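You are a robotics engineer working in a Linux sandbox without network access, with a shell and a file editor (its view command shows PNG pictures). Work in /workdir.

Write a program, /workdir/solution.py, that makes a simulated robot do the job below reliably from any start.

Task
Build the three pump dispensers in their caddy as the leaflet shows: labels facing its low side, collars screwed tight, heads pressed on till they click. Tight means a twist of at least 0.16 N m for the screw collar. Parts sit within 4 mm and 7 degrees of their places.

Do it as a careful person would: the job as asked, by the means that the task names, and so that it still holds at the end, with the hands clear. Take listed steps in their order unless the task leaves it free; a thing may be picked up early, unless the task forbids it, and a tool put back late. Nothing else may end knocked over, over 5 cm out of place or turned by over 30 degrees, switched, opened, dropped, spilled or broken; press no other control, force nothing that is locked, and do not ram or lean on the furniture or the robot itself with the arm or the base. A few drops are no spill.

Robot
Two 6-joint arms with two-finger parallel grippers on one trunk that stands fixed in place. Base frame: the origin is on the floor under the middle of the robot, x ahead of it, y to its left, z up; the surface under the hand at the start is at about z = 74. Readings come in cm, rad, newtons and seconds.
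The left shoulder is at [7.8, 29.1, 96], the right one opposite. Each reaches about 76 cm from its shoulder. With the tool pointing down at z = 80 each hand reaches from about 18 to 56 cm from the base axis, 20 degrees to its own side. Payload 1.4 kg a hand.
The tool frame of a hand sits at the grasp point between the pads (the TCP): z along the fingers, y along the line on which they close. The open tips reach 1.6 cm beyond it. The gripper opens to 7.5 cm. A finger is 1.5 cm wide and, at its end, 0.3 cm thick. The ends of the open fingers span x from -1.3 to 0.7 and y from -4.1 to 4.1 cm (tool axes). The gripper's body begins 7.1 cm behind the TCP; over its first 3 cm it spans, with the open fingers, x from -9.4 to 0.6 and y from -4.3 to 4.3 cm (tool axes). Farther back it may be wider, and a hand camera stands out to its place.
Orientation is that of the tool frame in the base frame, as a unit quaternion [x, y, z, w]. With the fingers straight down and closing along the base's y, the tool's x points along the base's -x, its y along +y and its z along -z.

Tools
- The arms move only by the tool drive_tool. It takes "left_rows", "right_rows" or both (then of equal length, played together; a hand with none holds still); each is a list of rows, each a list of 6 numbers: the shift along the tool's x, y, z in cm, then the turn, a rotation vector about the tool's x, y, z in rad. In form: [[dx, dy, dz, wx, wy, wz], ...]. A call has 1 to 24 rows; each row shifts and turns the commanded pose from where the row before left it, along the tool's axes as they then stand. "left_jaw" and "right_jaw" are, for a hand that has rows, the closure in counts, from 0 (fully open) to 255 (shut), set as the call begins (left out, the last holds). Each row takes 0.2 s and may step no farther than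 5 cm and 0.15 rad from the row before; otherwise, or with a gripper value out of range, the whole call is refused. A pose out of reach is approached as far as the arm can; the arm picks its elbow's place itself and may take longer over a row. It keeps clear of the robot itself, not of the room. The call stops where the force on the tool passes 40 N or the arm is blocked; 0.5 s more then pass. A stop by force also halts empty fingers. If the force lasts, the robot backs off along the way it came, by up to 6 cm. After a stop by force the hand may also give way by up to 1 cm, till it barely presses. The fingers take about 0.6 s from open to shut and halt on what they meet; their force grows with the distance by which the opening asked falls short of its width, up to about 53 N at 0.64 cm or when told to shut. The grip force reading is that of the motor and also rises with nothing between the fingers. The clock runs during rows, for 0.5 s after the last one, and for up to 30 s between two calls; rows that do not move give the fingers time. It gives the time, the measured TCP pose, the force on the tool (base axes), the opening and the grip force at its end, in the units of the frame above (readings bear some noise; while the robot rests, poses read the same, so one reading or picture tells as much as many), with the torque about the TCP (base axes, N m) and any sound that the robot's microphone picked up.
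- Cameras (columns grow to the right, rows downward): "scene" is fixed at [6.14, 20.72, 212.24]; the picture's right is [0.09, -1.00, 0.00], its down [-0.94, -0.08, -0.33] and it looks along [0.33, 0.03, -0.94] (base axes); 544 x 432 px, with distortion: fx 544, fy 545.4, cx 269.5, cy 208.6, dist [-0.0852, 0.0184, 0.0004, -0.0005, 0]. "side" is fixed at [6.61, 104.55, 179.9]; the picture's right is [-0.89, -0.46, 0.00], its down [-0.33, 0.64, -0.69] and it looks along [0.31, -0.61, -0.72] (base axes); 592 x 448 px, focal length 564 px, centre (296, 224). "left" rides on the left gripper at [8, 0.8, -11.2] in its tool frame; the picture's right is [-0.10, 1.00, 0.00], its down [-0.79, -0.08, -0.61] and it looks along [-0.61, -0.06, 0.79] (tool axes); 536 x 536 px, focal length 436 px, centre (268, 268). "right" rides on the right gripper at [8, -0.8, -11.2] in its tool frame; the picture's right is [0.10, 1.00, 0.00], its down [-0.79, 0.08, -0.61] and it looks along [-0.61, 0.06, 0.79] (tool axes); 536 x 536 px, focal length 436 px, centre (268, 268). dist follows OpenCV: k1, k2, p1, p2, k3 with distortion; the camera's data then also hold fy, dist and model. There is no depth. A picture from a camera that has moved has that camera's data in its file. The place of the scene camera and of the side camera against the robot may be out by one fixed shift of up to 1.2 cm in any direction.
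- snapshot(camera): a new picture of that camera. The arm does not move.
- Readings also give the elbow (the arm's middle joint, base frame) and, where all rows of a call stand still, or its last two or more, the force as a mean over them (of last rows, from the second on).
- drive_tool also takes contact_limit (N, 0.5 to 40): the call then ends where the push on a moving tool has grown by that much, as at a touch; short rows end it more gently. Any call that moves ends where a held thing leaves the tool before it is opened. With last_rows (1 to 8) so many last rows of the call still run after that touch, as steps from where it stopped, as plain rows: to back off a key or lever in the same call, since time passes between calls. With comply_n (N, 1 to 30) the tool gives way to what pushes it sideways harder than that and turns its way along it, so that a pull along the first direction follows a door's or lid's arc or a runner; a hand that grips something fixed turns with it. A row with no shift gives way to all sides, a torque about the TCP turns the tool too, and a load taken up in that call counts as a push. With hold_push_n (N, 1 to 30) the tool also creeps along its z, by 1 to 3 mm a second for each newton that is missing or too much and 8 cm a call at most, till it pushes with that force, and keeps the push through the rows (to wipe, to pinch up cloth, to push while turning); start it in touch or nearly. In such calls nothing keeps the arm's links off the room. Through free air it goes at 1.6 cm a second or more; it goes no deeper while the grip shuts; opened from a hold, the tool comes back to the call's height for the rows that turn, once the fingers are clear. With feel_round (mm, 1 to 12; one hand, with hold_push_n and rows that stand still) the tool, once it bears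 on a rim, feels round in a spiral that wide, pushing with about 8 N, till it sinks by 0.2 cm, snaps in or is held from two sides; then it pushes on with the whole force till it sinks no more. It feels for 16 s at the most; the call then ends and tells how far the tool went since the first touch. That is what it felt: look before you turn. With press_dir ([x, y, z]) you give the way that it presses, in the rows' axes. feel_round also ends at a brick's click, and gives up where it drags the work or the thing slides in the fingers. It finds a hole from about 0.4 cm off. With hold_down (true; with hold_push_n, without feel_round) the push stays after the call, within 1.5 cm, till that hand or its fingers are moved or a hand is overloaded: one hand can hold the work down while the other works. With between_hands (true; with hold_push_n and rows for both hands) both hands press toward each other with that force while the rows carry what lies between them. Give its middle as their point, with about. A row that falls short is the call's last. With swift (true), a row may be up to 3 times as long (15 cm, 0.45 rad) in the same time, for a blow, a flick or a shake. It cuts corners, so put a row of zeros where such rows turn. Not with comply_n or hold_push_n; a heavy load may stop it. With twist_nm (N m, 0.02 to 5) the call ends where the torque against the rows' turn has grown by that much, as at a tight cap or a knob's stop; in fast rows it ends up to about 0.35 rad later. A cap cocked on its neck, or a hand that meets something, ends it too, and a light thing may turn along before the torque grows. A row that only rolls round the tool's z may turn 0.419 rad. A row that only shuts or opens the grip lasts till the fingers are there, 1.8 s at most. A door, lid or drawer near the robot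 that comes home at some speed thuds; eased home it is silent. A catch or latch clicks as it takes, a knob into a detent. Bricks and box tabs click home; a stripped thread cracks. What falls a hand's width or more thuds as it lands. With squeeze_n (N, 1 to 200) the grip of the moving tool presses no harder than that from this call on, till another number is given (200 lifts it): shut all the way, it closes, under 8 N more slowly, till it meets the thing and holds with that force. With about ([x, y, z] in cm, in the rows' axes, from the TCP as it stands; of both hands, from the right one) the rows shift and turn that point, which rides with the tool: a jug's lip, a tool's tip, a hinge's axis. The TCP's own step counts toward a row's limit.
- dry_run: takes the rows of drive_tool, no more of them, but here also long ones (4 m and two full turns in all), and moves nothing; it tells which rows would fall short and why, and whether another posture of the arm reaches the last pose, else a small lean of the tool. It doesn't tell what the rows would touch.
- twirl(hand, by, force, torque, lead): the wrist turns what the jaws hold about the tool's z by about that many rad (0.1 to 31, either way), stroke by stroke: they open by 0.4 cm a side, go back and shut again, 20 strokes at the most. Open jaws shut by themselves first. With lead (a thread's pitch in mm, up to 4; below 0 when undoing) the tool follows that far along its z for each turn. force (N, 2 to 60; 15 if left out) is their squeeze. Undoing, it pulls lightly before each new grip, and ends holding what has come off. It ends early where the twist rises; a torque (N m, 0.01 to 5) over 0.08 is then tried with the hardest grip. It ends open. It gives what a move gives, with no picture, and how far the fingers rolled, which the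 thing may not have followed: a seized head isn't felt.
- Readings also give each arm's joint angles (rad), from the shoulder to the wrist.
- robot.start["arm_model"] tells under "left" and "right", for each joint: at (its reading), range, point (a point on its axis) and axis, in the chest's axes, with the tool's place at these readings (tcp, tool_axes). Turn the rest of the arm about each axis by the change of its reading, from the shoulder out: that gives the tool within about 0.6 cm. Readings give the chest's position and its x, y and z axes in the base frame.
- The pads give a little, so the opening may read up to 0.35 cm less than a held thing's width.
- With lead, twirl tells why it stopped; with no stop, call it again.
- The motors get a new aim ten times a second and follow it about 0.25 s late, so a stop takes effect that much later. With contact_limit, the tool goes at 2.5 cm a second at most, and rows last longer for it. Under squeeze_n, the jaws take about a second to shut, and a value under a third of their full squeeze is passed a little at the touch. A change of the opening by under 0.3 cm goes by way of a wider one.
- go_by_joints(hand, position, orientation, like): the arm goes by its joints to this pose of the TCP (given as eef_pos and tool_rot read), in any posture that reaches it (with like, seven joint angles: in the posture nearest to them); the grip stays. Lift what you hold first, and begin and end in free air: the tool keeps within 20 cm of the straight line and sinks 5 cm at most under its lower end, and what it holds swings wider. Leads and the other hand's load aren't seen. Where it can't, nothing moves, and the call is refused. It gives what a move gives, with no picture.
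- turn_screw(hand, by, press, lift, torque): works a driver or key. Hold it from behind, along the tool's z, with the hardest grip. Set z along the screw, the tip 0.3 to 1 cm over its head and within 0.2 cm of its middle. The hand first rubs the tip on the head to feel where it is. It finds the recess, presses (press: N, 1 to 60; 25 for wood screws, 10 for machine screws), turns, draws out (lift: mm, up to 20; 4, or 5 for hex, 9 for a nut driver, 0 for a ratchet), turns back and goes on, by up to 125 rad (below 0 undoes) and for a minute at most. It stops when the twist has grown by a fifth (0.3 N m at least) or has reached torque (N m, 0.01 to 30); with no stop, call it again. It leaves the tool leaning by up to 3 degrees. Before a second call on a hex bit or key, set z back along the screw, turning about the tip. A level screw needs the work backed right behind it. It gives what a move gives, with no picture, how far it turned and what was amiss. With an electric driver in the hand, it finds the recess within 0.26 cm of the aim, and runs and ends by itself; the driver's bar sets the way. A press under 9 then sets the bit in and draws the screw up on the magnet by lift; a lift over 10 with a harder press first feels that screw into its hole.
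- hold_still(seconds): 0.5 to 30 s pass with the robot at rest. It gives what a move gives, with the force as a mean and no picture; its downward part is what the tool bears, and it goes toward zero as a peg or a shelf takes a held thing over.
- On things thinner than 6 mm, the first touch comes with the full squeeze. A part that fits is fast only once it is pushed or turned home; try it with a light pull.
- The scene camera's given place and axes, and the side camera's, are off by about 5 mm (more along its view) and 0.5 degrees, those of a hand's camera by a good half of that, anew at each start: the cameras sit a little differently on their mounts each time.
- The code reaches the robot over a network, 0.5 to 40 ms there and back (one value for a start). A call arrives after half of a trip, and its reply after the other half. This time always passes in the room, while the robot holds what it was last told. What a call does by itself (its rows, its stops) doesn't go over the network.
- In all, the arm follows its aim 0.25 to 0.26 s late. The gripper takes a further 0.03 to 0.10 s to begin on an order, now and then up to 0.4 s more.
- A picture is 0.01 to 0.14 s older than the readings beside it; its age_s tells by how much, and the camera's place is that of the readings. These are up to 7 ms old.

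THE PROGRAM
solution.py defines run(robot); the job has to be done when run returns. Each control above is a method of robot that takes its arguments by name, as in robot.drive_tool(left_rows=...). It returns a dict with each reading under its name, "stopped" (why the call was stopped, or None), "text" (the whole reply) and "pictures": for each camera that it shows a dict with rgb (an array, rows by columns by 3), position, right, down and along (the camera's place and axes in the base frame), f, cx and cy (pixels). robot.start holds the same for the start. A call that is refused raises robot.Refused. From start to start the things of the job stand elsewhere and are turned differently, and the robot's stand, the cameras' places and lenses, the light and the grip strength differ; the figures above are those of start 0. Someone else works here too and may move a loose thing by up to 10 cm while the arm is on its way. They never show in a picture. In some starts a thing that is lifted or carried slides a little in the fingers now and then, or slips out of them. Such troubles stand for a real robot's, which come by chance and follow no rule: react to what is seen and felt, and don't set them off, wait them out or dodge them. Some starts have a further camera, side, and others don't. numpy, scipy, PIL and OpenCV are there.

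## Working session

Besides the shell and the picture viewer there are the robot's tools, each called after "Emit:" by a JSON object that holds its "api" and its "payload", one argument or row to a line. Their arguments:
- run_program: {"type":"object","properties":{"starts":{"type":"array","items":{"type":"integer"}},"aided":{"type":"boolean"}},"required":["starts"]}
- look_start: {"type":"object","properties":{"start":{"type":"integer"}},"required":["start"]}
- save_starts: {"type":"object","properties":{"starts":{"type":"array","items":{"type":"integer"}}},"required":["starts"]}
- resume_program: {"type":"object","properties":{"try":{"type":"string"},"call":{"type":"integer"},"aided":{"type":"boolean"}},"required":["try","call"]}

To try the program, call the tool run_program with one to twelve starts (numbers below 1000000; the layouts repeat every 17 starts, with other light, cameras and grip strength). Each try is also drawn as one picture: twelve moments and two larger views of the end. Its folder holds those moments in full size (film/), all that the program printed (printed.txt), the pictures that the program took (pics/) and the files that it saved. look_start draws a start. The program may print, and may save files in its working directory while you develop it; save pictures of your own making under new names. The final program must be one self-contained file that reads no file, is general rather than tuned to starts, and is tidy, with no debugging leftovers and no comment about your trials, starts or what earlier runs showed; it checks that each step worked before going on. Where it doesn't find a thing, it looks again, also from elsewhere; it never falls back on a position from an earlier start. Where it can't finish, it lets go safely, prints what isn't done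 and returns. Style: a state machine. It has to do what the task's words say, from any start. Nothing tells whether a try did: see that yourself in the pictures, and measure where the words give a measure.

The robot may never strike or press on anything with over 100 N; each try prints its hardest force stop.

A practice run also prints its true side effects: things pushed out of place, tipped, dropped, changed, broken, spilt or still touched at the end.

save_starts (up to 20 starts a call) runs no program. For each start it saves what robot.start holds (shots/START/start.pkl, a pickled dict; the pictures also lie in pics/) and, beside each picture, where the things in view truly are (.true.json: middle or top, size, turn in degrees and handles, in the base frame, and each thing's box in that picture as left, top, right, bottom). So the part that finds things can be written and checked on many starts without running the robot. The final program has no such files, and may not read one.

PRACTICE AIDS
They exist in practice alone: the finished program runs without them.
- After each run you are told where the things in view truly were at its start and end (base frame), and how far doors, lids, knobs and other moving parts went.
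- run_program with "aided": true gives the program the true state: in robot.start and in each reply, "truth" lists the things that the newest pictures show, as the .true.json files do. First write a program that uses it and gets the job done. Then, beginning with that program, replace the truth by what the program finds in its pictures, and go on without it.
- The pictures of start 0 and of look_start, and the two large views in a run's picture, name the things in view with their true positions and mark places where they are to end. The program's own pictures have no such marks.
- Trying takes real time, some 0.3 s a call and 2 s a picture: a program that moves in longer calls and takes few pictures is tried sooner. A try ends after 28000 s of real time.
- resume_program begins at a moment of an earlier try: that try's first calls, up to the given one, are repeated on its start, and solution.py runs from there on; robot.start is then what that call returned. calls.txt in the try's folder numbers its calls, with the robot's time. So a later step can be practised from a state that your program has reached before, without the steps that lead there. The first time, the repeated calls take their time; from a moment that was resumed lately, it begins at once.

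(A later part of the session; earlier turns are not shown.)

View /workdir/tmp/m1.png

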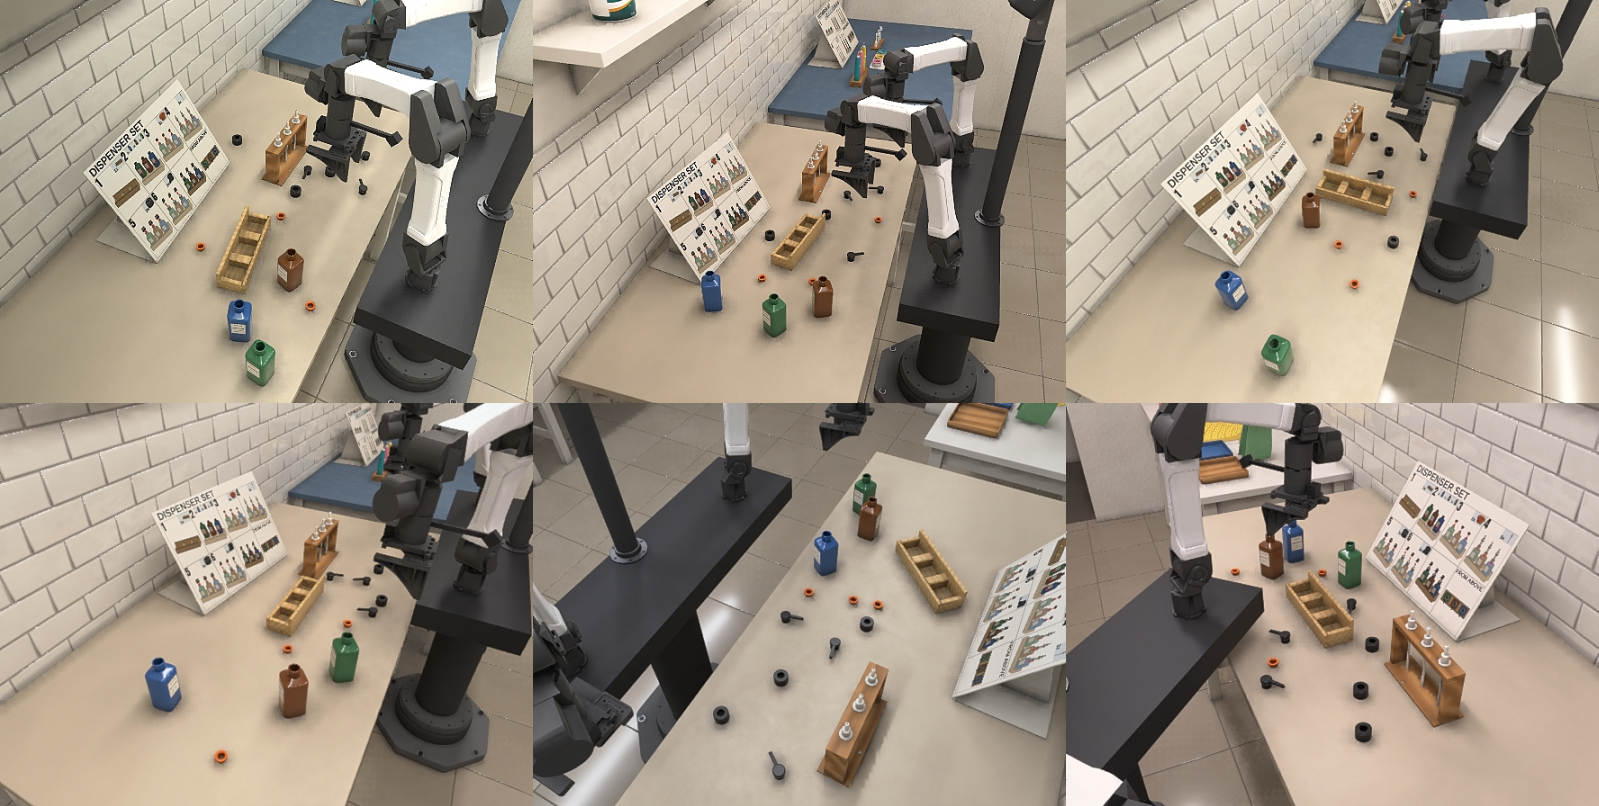

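```bash
mkdir -p /workdir/src; cd /workdir/src; cat > p1_geometry.py <<'E'
"""Builds three pump dispensers in their caddy.

One filter keeps the poses of the parts, the cameras and the errors of both arms, and every
picture refines it by fitting the known outlines of the parts. A state machine fetches the parts
in the leaflet's order, lines each one up by sight, seats it by feel and checks the result.

Lengths are in cm, angles in rad, forces in N and torques in N m.
"""
import itertools
import math
import re

import cv2
import numpy as np
from scipy.spatial import ConvexHull
from scipy.spatial.transform import Rotation

# ---------------------------------------------------------------------------------- geometry

TABLE = 74.0
EYE = np.eye(3)
UP = EYE[2]
norm = np.linalg.norm


class Setback(Exception):
    """A step did not work as planned."""


def ramp(x, zero, one):
    return np.clip((x - zero) / (one - zero), 0, 1)


def wrap(angle, period=2 * math.pi):
    return (angle + period / 2) % period - period / 2


def cross_matrix(v):
    return np.array([[0, -v[2], v[1]], [v[2], 0, -v[0]], [-v[1], v[0], 0]])


def rotation(vector):
    return cv2.Rodrigues(np.array(vector, float))[0]


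def rotvec(R):
    return Rotation.from_matrix(R).as_rotvec()


def turn(axis, angle):
    """Rotation about the x, y or z axis (0, 1, 2), for one angle or an array of them."""
    c, s = np.cos(angle), np.sin(angle)
    i, j = (axis + 1) % 3, (axis + 2) % 3
    R = np.zeros(np.shape(angle) + (3, 3))
    R[..., axis, axis] = 1
    R[..., i, i], R[..., i, j], R[..., j, i], R[..., j, j] = c, -s, s, c
    return R


def pose(R=EYE, p=(0, 0, 0)):
    """Homogeneous matrix, or an array of them."""
    T = np.zeros(np.broadcast_shapes(np.shape(R)[:-2], np.shape(p)[:-1]) + (4, 4))
    T[..., :3, :3], T[..., :3, 3], T[..., 3, 3] = R, p, 1
    return T


def shift(p):
    return pose(EYE, p)


def standing(p, yaw=0.):
    return pose(turn(2, yaw), p)


def inverse(T):
    R = np.swapaxes(T[..., :3, :3], -1, -2)
    return pose(R, -(R @ T[..., :3, 3:])[..., 0])


def apply(T, points):
    return np.asarray(points) @ T[:3, :3].T + T[:3, 3]


def yaw_of(T):
    return math.atan2(T[1, 0] - T[0, 1], T[0, 0] + T[1, 1])


def lean_of(T):
    return math.acos(min(1., T[2, 2]))


def blend(A, B, share):
    """The pose that lies a share of the straight way from A to B."""
    R = A[:3, :3] @ rotation(share * rotvec(A[:3, :3].T @ B[:3, :3]))
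    return pose(R, A[:3, 3] + share * (B[:3, 3] - A[:3, 3]))


def gap(A, B):
    """Distance and angle between two poses."""
    cosine = (np.sum(A[:3, :3] * B[:3, :3]) - 1) / 2
    return norm(A[:3, 3] - B[:3, 3]), math.acos(max(-1., min(1., cosine)))


def tool_axes(heading, tilt, roll=0.):
    """Fingers that lean by tilt from straight down toward heading, rolled about themselves."""
    return turn(2, heading) @ turn(1, math.pi - tilt) @ turn(2, roll)


def grid(*axes):
    return [a.ravel() for a in np.meshgrid(*axes, indexing='ij')]


# -------------------------------------------------------------------------------- kinematics

SIDES = {'left': -1, 'right': 1}
SHOULDER, UPPER_ARM, FOREARM, ELBOW_OFFSET, WRIST = 2., 26.4, 24.5, 6., 7.4
HAND = np.array([4.4, 0, 16.65])
LOWEST = np.array([-2.583, -1.535, .035, -1.535, .035, -2.059])
HIGHEST = np.array([3.019, 2.059, 3.054, 1.535, 3.106, 2.059])


def base_of(sign):
    return np.array([6., -30 * sign, 96])


def links(sign, q):
    """Axes and origins of the six links, and the TCP, for joint angles of shape (..., 6)."""
    q = np.moveaxis(q, -1, 0)
    R = [turn(2, sign * q[0])]
    R += [R[0] @ turn(1, pitch) for pitch in np.cumsum(q[1:4], axis=0)]
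    R.append(R[3] @ turn(0, sign * (q[4] - math.pi / 2)))
    R.append(R[4] @ turn(2, sign * q[5]))
    steps = ((SHOULDER, 0, 0), (0, 0, UPPER_ARM), (-ELBOW_OFFSET, 0, FOREARM), (0, 0, WRIST),
             (0, 0, 0), HAND)
    p = [base_of(sign) + 0 * R[0][..., 0]]
    for axes, step in zip(R, steps):
        p.append(p[-1] + axes @ np.array(step, float))
    return R, p


def forward(sign, q):
    R, p = links(sign, q)
    return pose(R[5], p[6])


def backward(sign, T):
    """Joint angles for tool poses of shape (..., 4, 4); NaN where the arm is too short."""
    x, y, z = np.moveaxis(T[..., :3, 3] - T[..., :3, :3] @ HAND - base_of(sign), -1, 0)
    heading = np.arctan2(y, x)
    R = turn(2, -heading) @ T[..., :3, :3]
    pitch = np.arctan2(R[..., 0, 2], R[..., 2, 2]) % (2 * math.pi)
    R = turn(1, -pitch) @ R
    swing = np.arctan2(-R[..., 1, 2], R[..., 2, 2])
    R = turn(0, -swing) @ R
    out, up = np.hypot(x, y) - SHOULDER - WRIST * np.sin(pitch), z - WRIST * np.cos(pitch)
    lower = math.hypot(FOREARM, ELBOW_OFFSET)
    cosine = (out ** 2 + up ** 2 - UPPER_ARM ** 2 - lower ** 2) / (2 * UPPER_ARM * lower)
    bend = np.arccos(np.where(abs(cosine) <= 1, cosine, np.nan))
    lift = np.arctan2(out, up) - np.arctan2(lower * np.sin(bend), UPPER_ARM + lower * cosine)
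    elbow = bend + math.atan2(ELBOW_OFFSET, FOREARM)
    return np.stack([sign * heading, lift, elbow, pitch - lift - elbow, sign * swing + math.pi / 2,
                     sign * np.arctan2(R[..., 1, 0], R[..., 0, 0])], -1)


def joint_axes(sign, R):
    return np.array([sign * UP, R[1][:, 1], R[2][:, 1], R[3][:, 1], sign * R[4][:, 0],
                     sign * R[5][:, 2]])


def weight_torques(sign, q):
    """Torque of the arm's own weight about each joint."""
    R, p = links(sign, q)
    middles = np.array([p[0], (p[1] + p[2]) / 2, (p[2] + p[3]) / 2, (p[3] + p[4]) / 2,
                        p[4] + 2 * R[5][:, 2], p[4] + R[5] @ [.5, 0, 7.5]])
    weights = np.array([0, 1.3, 1., .45, .4, .6]) * .0981
    levers = np.array([weights[j:] @ (middles[j:] - p[j]) for j in range(6)])
    return np.sum(np.cross(UP, levers) * joint_axes(sign, R), 1)


E
cat > p2_shapes.py <<'E'
# ------------------------------------------------------------------------------------ shapes

def ring(z, half, corner=None):
    """A circle, or a square with round corners, at height z."""
    a = (np.arange(40) + .5) * math.pi / 20
    corner = half if corner is None else corner
    around = np.c_[np.cos(a), np.sin(a)]
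    return np.c_[(half - corner) * np.sign(around) + corner * around, np.full(40, float(z))]


def loft(*rings):
    return np.vstack([ring(*r) for r in rings])


def box(x0, x1, y0, y1, z0, z1):
    return np.array(list(itertools.product((x0, x1), (y0, y1), (z0, z1))), float)


def prism(half, profile):
    """A profile in y and z, drawn out along x."""
    return np.array([(x, y, z) for x in (-half, half) for y, z in profile], float)


class Piece:
    """A convex solid."""

    def __init__(self, points):
        self.points = points
        self.planes = np.unique(np.round(ConvexHull(points).equations, 5), axis=0)
        self.middle = (points.min(0) + points.max(0)) / 2
        self.half = np.ptp(points, axis=0) / 2
        self.radius = norm(points - self.middle, axis=1).max()
        spare = norm(self.half[:2]) - norm((points - self.middle)[:, :2], axis=1).max()
        self.corner = min(spare / (math.sqrt(2) - 1), *self.half[:2])

    def hit(self, origin, rays, grow=0.):
        """Multiple of each ray at which it enters the solid, or infinity."""
        entry = np.full(len(rays), np.inf)
        to = self.middle - origin
        miss = to @ to - (rays @ to) ** 2 / np.einsum('ij,ij->i', rays, rays)
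        near = np.flatnonzero(miss < (self.radius + grow) ** 2)
        if len(near):
            rate = rays[near] @ self.planes[:, :3].T + 1e-12
            cut = (grow - self.planes[:, :3] @ origin - self.planes[:, 3]) / rate
            first = np.where(rate < 0, cut, -np.inf).max(1)
            last = np.where(rate > 0, cut, np.inf).min(1)
            entry[near] = np.where((first < last) & (last > 0), first, np.inf)
        return entry

    def distance(self, points):
        """Distance of points from the solid's bounding box, with its upright edges rounded."""
        d = abs(points - self.middle) - self.half
        x, y, z = d[:, 0] + self.corner, d[:, 1] + self.corner, d[:, 2]
        side = np.hypot(np.maximum(x, 0), np.maximum(y, 0)) + np.minimum(np.maximum(x, y), 0)
        side -= self.corner
        return np.hypot(np.maximum(side, 0), np.maximum(z, 0)) + np.minimum(np.maximum(side, z), 0)


class Shape:
    """Convex pieces of one colour. The outline repeats after a turn by period (0: it is round)."""

    def __init__(self, colour, solids, period=0., blocks=None):
        self.colour, self.period = colour, period
        self.pieces = [Piece(s) for s in solids]
        self.blocks = self.pieces if blocks is None else [Piece(b) for b in blocks]
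        points = np.vstack(solids)
        self.middle = (points.min(0) + points.max(0)) / 2
        self.radius = norm(points - self.middle, axis=1).max()
        self.height = points[:, 2].max()


def finger_shape(side):
    sections = ((1.44, .55, 1.46, -.22, .01, .26), (1.34, .56, 1.42, -.56, .01, .3),
                (-1.28, .57, .02, -1.85, .01, .755), (-5.62, .6, -4.22, -5.64, .27, 2.54),
                (-7., .6, -7., -9., .27, 2.8))
    rings = [np.array([(x0, inner, z0), (x0, outer, z0), (x1, inner, z1), (x1, inner + .25, z1)])
             * (1, side, 1) for z0, x0, z1, x1, inner, outer in sections]
    return Shape('dark', [np.vstack(rings[:3]), np.vstack(rings[2:4]), np.vstack(rings[3:])])


COLOURS = ('green', 'brown', 'blue')
POCKETS = (-8., 0., 8.)
RACK_HOLES = (-6., 0., 6.)
CADDY_FLOOR, BOTTLE_TOP, RACK_TOP, PUMP_TIP = .6, 12.2, 12., -11.15
BOTTLE = [loft((0, 2.32, 1.), (.2, 2.51, 1.14), (9.2, 2.51, 1.14), (9.55, 2.36, 1.1), (10.4, 1.1)),
          loft((10.3, 1.21), (12.1, 1.21), (12.15, 1.17))]
SHAPES = {
    **{colour: Shape(colour, BOTTLE, math.pi / 2) for colour in COLOURS},
    'seal': Shape('orange', [loft((0, .9), (.8, .9)), loft((.8, 1.21), (1.2, 1.21), (1.25, 1.15))]),
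    'pump': Shape('white', [loft((PUMP_TIP, .26), (-3.8, .26)),
                            loft((-3.9, .26), (-3, .6), (0, .6)), loft((0, 1.19), (.18, 1.19)),
                            loft((.1, .745), (1.87, .745), (1.97, .65)),
                            loft((1.9, .335), (3.9, .335), (3.95, .29))]),
    'collar': Shape('dark', [loft((0, 1.59), (2.07, 1.59), (2.2, 1.46))]),
    'head': Shape('dark', [loft((0, 1.08), (.95, 1.08)),
                           loft((.9, 1.08), (1.73, 1.245), (2., 1.245), (2.1, 1.17)),
                           box(-.35, .35, -3.7, -1, 1.4, 1.92),
                           prism(.35, ((-3.6, 1.4), (-3.7, 1.92), (-4.34, 1.4), (-4.1, 1.3)))],
                  2 * math.pi),
    'caddy': Shape('wood', [box(-11.7, 11.7, -3.53, 2.9, 0, 3.92),
                            prism(11.7, ((2.7, 0), (3.53, 0), (3.53, 6.15), (2.95, 6.15),
                                         (2.7, 5.85)))], 2 * math.pi),
    'rack': Shape('rack', [box(-10, 10, -1.98, 1.98, 10.75, 11.97),
                           box(-10, -8.8, -1.98, 1.98, 0, 10.85), box(8.8, 10, -1.98, 1.98, 0, 10.85),
                           box(-10, 10, -3.42, 3.42, 0, .38)], math.pi),
    'leaflet': Shape('paper', [prism(21.2, ((0, 0), (15.3, 26), (15.6, 26), (.4, 0)))], 2 * math.pi,
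                     [box(-22, 22, 2.5 * k - .5, 20, 0, 4.33 * k + 4.33) for k in range(6)]),
}
FINGERS = {side: finger_shape(side) for side in (1, -1)}
PALM = Shape('dark', [box(-9.4, .6, -4.8, 4.8, -10, -6.7), loft((-21, 3), (-9, 3)) - (4.4, 0, 0)])
TRUNK = Shape('dark', [box(-7.5, 16.7, -42.5, 42.5, 81, 89.5), loft((89, 4.5), (160, 4.5))])


E
cat > p3_vision.py <<'E'
# ------------------------------------------------------------------------------------ vision

class View:
    """A camera's lens at a pose whose axes are the picture's right, down and along."""

    def __init__(self, picture, T):
        self.R, self.p = T[:3, :3], T[:3, 3]
        self.focal = np.array([picture['f'], picture.get('fy', picture['f'])])
        self.centre = np.array([picture['cx'], picture['cy']]) - .5
        self.distortion = picture.get('dist')
        self.size = np.array(picture['rgb'].shape[1::-1])

    def distort(self, xy):
        if self.distortion is None:
            return xy
        k1, k2, p1, p2, k3 = self.distortion
        x, y = xy[..., 0], xy[..., 1]
        r = np.minimum(x * x + y * y, 1.)
        gain = 1 + r * (k1 + r * (k2 + r * k3))
        return np.stack([x * gain + 2 * p1 * x * y + p2 * (r + 2 * x * x),
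                         y * gain + p1 * (r + 2 * y * y) + 2 * p2 * x * y], -1)

    def project(self, points):
        q = (points - self.p) @ self.R
        return self.distort(q[..., :2] / np.maximum(q[..., 2:], .05)) * self.focal + self.centre

    def depth(self, points):
        return (points - self.p) @ self.R[:, 2]

    def scale(self, point):
        """Pixels for each cm at that point."""
        return self.focal[0] / max(self.depth(point), 2.)

    def inside(self, pixels, border=4):
        return np.all((pixels > border) & (pixels < self.size - 1 - border), -1)

    def on_level(self, pixels, z):
        """Where the rays of these pixels meet the level z; far off if they don't."""
        seen = (np.asarray(pixels, float) - self.centre) / self.focal
        xy = seen
        for _ in range(4):
            xy = xy + seen - self.distort(xy)
        rays = xy @ self.R[:, :2].T + self.R[:, 2]
        reach = (z - self.p[2]) / (rays[..., 2:] + 1e-9)
        return self.p + rays * np.where(reach > 0, reach, 1e3)

    def slopes(self, points, normals):
        """How fast the pixels of points move along their normals with a twist of the points."""
        moved = self.project(points + .01 * EYE[:, None]) - self.project(points)
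        pull = np.einsum('kij,ij->ik', moved, normals) / .01
        return np.c_[pull, np.cross(points, pull)]


def outline(shape, T, view, spacing=2.5):
    """Points on a shape's outline, in its own frame, and their outward normals in the picture."""
    points, normals = [np.zeros((0, 3))], [np.zeros((0, 2))]
    eye = apply(inverse(T), view.p)
    for piece in shape.pieces:
        corners = apply(T, piece.points)
        if view.depth(corners).min() < .5:
            continue
        pixels = view.project(corners)
        start = cv2.convexHull(pixels.astype(np.float32), returnPoints=False).ravel()
        end = np.roll(start, -1)
        edges = pixels[end] - pixels[start]
        lengths = norm(edges, axis=1) + 1e-9
        way = np.r_[0, np.cumsum(lengths)]
        count = int(np.clip(way[-1] / spacing, 8, 240))
        at = (np.arange(count) + .5) * way[-1] / count
        k = np.searchsorted(way, at) - 1
        share = ((at - way[k]) / lengths[k])[:, None]
        found = piece.points[start[k]] * (1 - share) + piece.points[end[k]] * share
        free = np.ones(count, bool)
        for other in shape.pieces:
            if other is not piece:
                free &= np.isinf(other.hit(eye, found - eye, .02))
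        points.append(found[free])
        normals.append((edges[k, ::-1] * (1, -1) / lengths[k, None])[free])
    return np.vstack(points), np.vstack(normals)


def sample(image, pixels):
    pixels = np.asarray(pixels, np.float32)
    flat = pixels.reshape(-1, pixels.shape[-2], 2)
    values = cv2.remap(image, flat, None, cv2.INTER_LINEAR, borderMode=cv2.BORDER_REPLICATE)
    return values.reshape(pixels.shape[:-1] + image.shape[2:])


def commonest_colour(pixels):
    """The colour that most of the brighter pixels share."""
    logs = np.log(pixels + 1.)
    logs = logs[logs.mean(1) > np.percentile(logs.mean(1), 80) - .6]
    hues = np.diff(logs, axis=1)
    trials = hues[::max(1, len(hues) // 80)]
    close = norm(trials[:, None] - hues, axis=2) < .03
    return np.exp(np.median(logs[close[close.sum(1).argmax()]], axis=0)) - 1


class Photo:
    """A picture, balanced so that the table is grey, and its maps of the parts' colours."""

    def __init__(self, rgb, table_colour):
        self.image = rgb.astype(np.float32) / np.float32(table_colour)
        r, g, b = cv2.split(cv2.GaussianBlur(self.image, (0, 0), .6))
        total = r + g + b + .1
        self.light, self.red, self.yellow = (r + g + b) / 3, (r - g) / total, (g - b) / total
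        self.maps = {}

    def map(self, colour):
        if colour not in self.maps:
            self.maps[colour] = self.likeness(colour).astype(np.float32)
        return self.maps[colour]

    def likeness(self, colour):
        light, red, yellow = self.light, self.red, self.yellow
        if colour == 'orange':
            return ramp(red, .07, .17) * ramp(red - 1.15 * yellow, -.01, .03)
        if colour == 'brown':
            return ramp(red, .03, .09) * ramp(red - 1.15 * yellow, -.03, .01) * ramp(light, .8, .55)
        if colour == 'wood':
            return (ramp(yellow, .02, .055) * ramp(yellow - 1.05 * red, -.01, .01)
                    * ramp(red, 0, .02))
        if colour == 'rack':
            return ramp(red, .04, .09) * ramp(red - .7 * yellow, -.01, .015)
        if colour == 'green':
            return ramp(red, -.04, -.1) * ramp(yellow, -.05, 0)
        if colour == 'blue':
            return ramp(yellow, -.06, -.13) * ramp(red, -.01, -.05)
        if colour == 'dark':
            return ramp(light, .75, .4) * ramp(np.hypot(red, yellow + .015), .11, .06)
        if colour == 'table':
            return ramp(light, .4, .6) * ramp(np.hypot(red, yellow), .04, .02)
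        if colour == 'paper':
            return ramp(light, .6, .8) * ramp(red + yellow, -.012, -.035)
        return (ramp(light, .4, .6) * ramp(red + yellow, 0, -.03)
                * ramp(np.hypot(red, yellow + .02), .09, .05))

    def edges(self, colour, pixels, normals, reach):
        """Offset along each normal to where the colour ends, and how clear that edge is."""
        steps = np.arange(-int(2 * reach) - 8, int(2 * reach) + 9) / 2
        lines = pixels[:, None] + steps[:, None] * normals[:, None]
        aside = normals[:, None, ::-1] * (-.6, .6)
        colours = (sample(self.image, lines + aside) + sample(self.image, lines - aside)) / 2
        sums = np.cumsum(sample(self.map(colour), lines), 1)
        at = np.arange(8, len(steps) - 8)
        drop = (sums[:, at - 2] - sums[:, at - 7] - sums[:, at + 6] + sums[:, at + 1]) / 5
        contrast = norm(colours[:, at + 1] - colours[:, at - 1], axis=2)
        best = (np.maximum(drop, 0) * contrast * (1 - .4 * (steps[at] / (reach + 1)) ** 2)).argmax(1)
        row = np.arange(len(pixels))
        near = at[best, None] + np.arange(-3, 4)
        change = colours[row, near[:, -1]] - colours[row, near[:, 0]]
        slope = colours[row[:, None], near + 1] - colours[row[:, None], near - 1]
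        mass = np.maximum(np.einsum('ijk,ik->ij', slope, change), 0) ** 2 + 1e-15
        clear = ramp(drop[row, best], .15, .45) * ramp(contrast[row, best], .02, .08)
        return (mass * steps[near]).sum(1) / mass.sum(1), clear

    def search(self, colour, pixels, normals, window, blocked):
        """Shifts of an outline within a window, and how well it borders the colour at each."""
        step = max(1., window / 14)
        shifts = np.c_[tuple(grid(*[np.arange(-int(window / step), int(window / step) + 1)] * 2))]
        every = 1 + len(pixels) // 100
        lines = pixels[::every] + step * shifts[:, None]
        reach = normals[::every] * (.5 + step)
        inner, outer = (sample(self.map(colour), lines + k * reach) for k in (-1, 1))
        usable = 1 - sample(blocked, lines)
        score = ((inner - outer) * usable).sum(1) / np.maximum(usable.sum(1), .7 * usable.shape[1])
        return step * shifts, score


E
```

```text
(no output)
```

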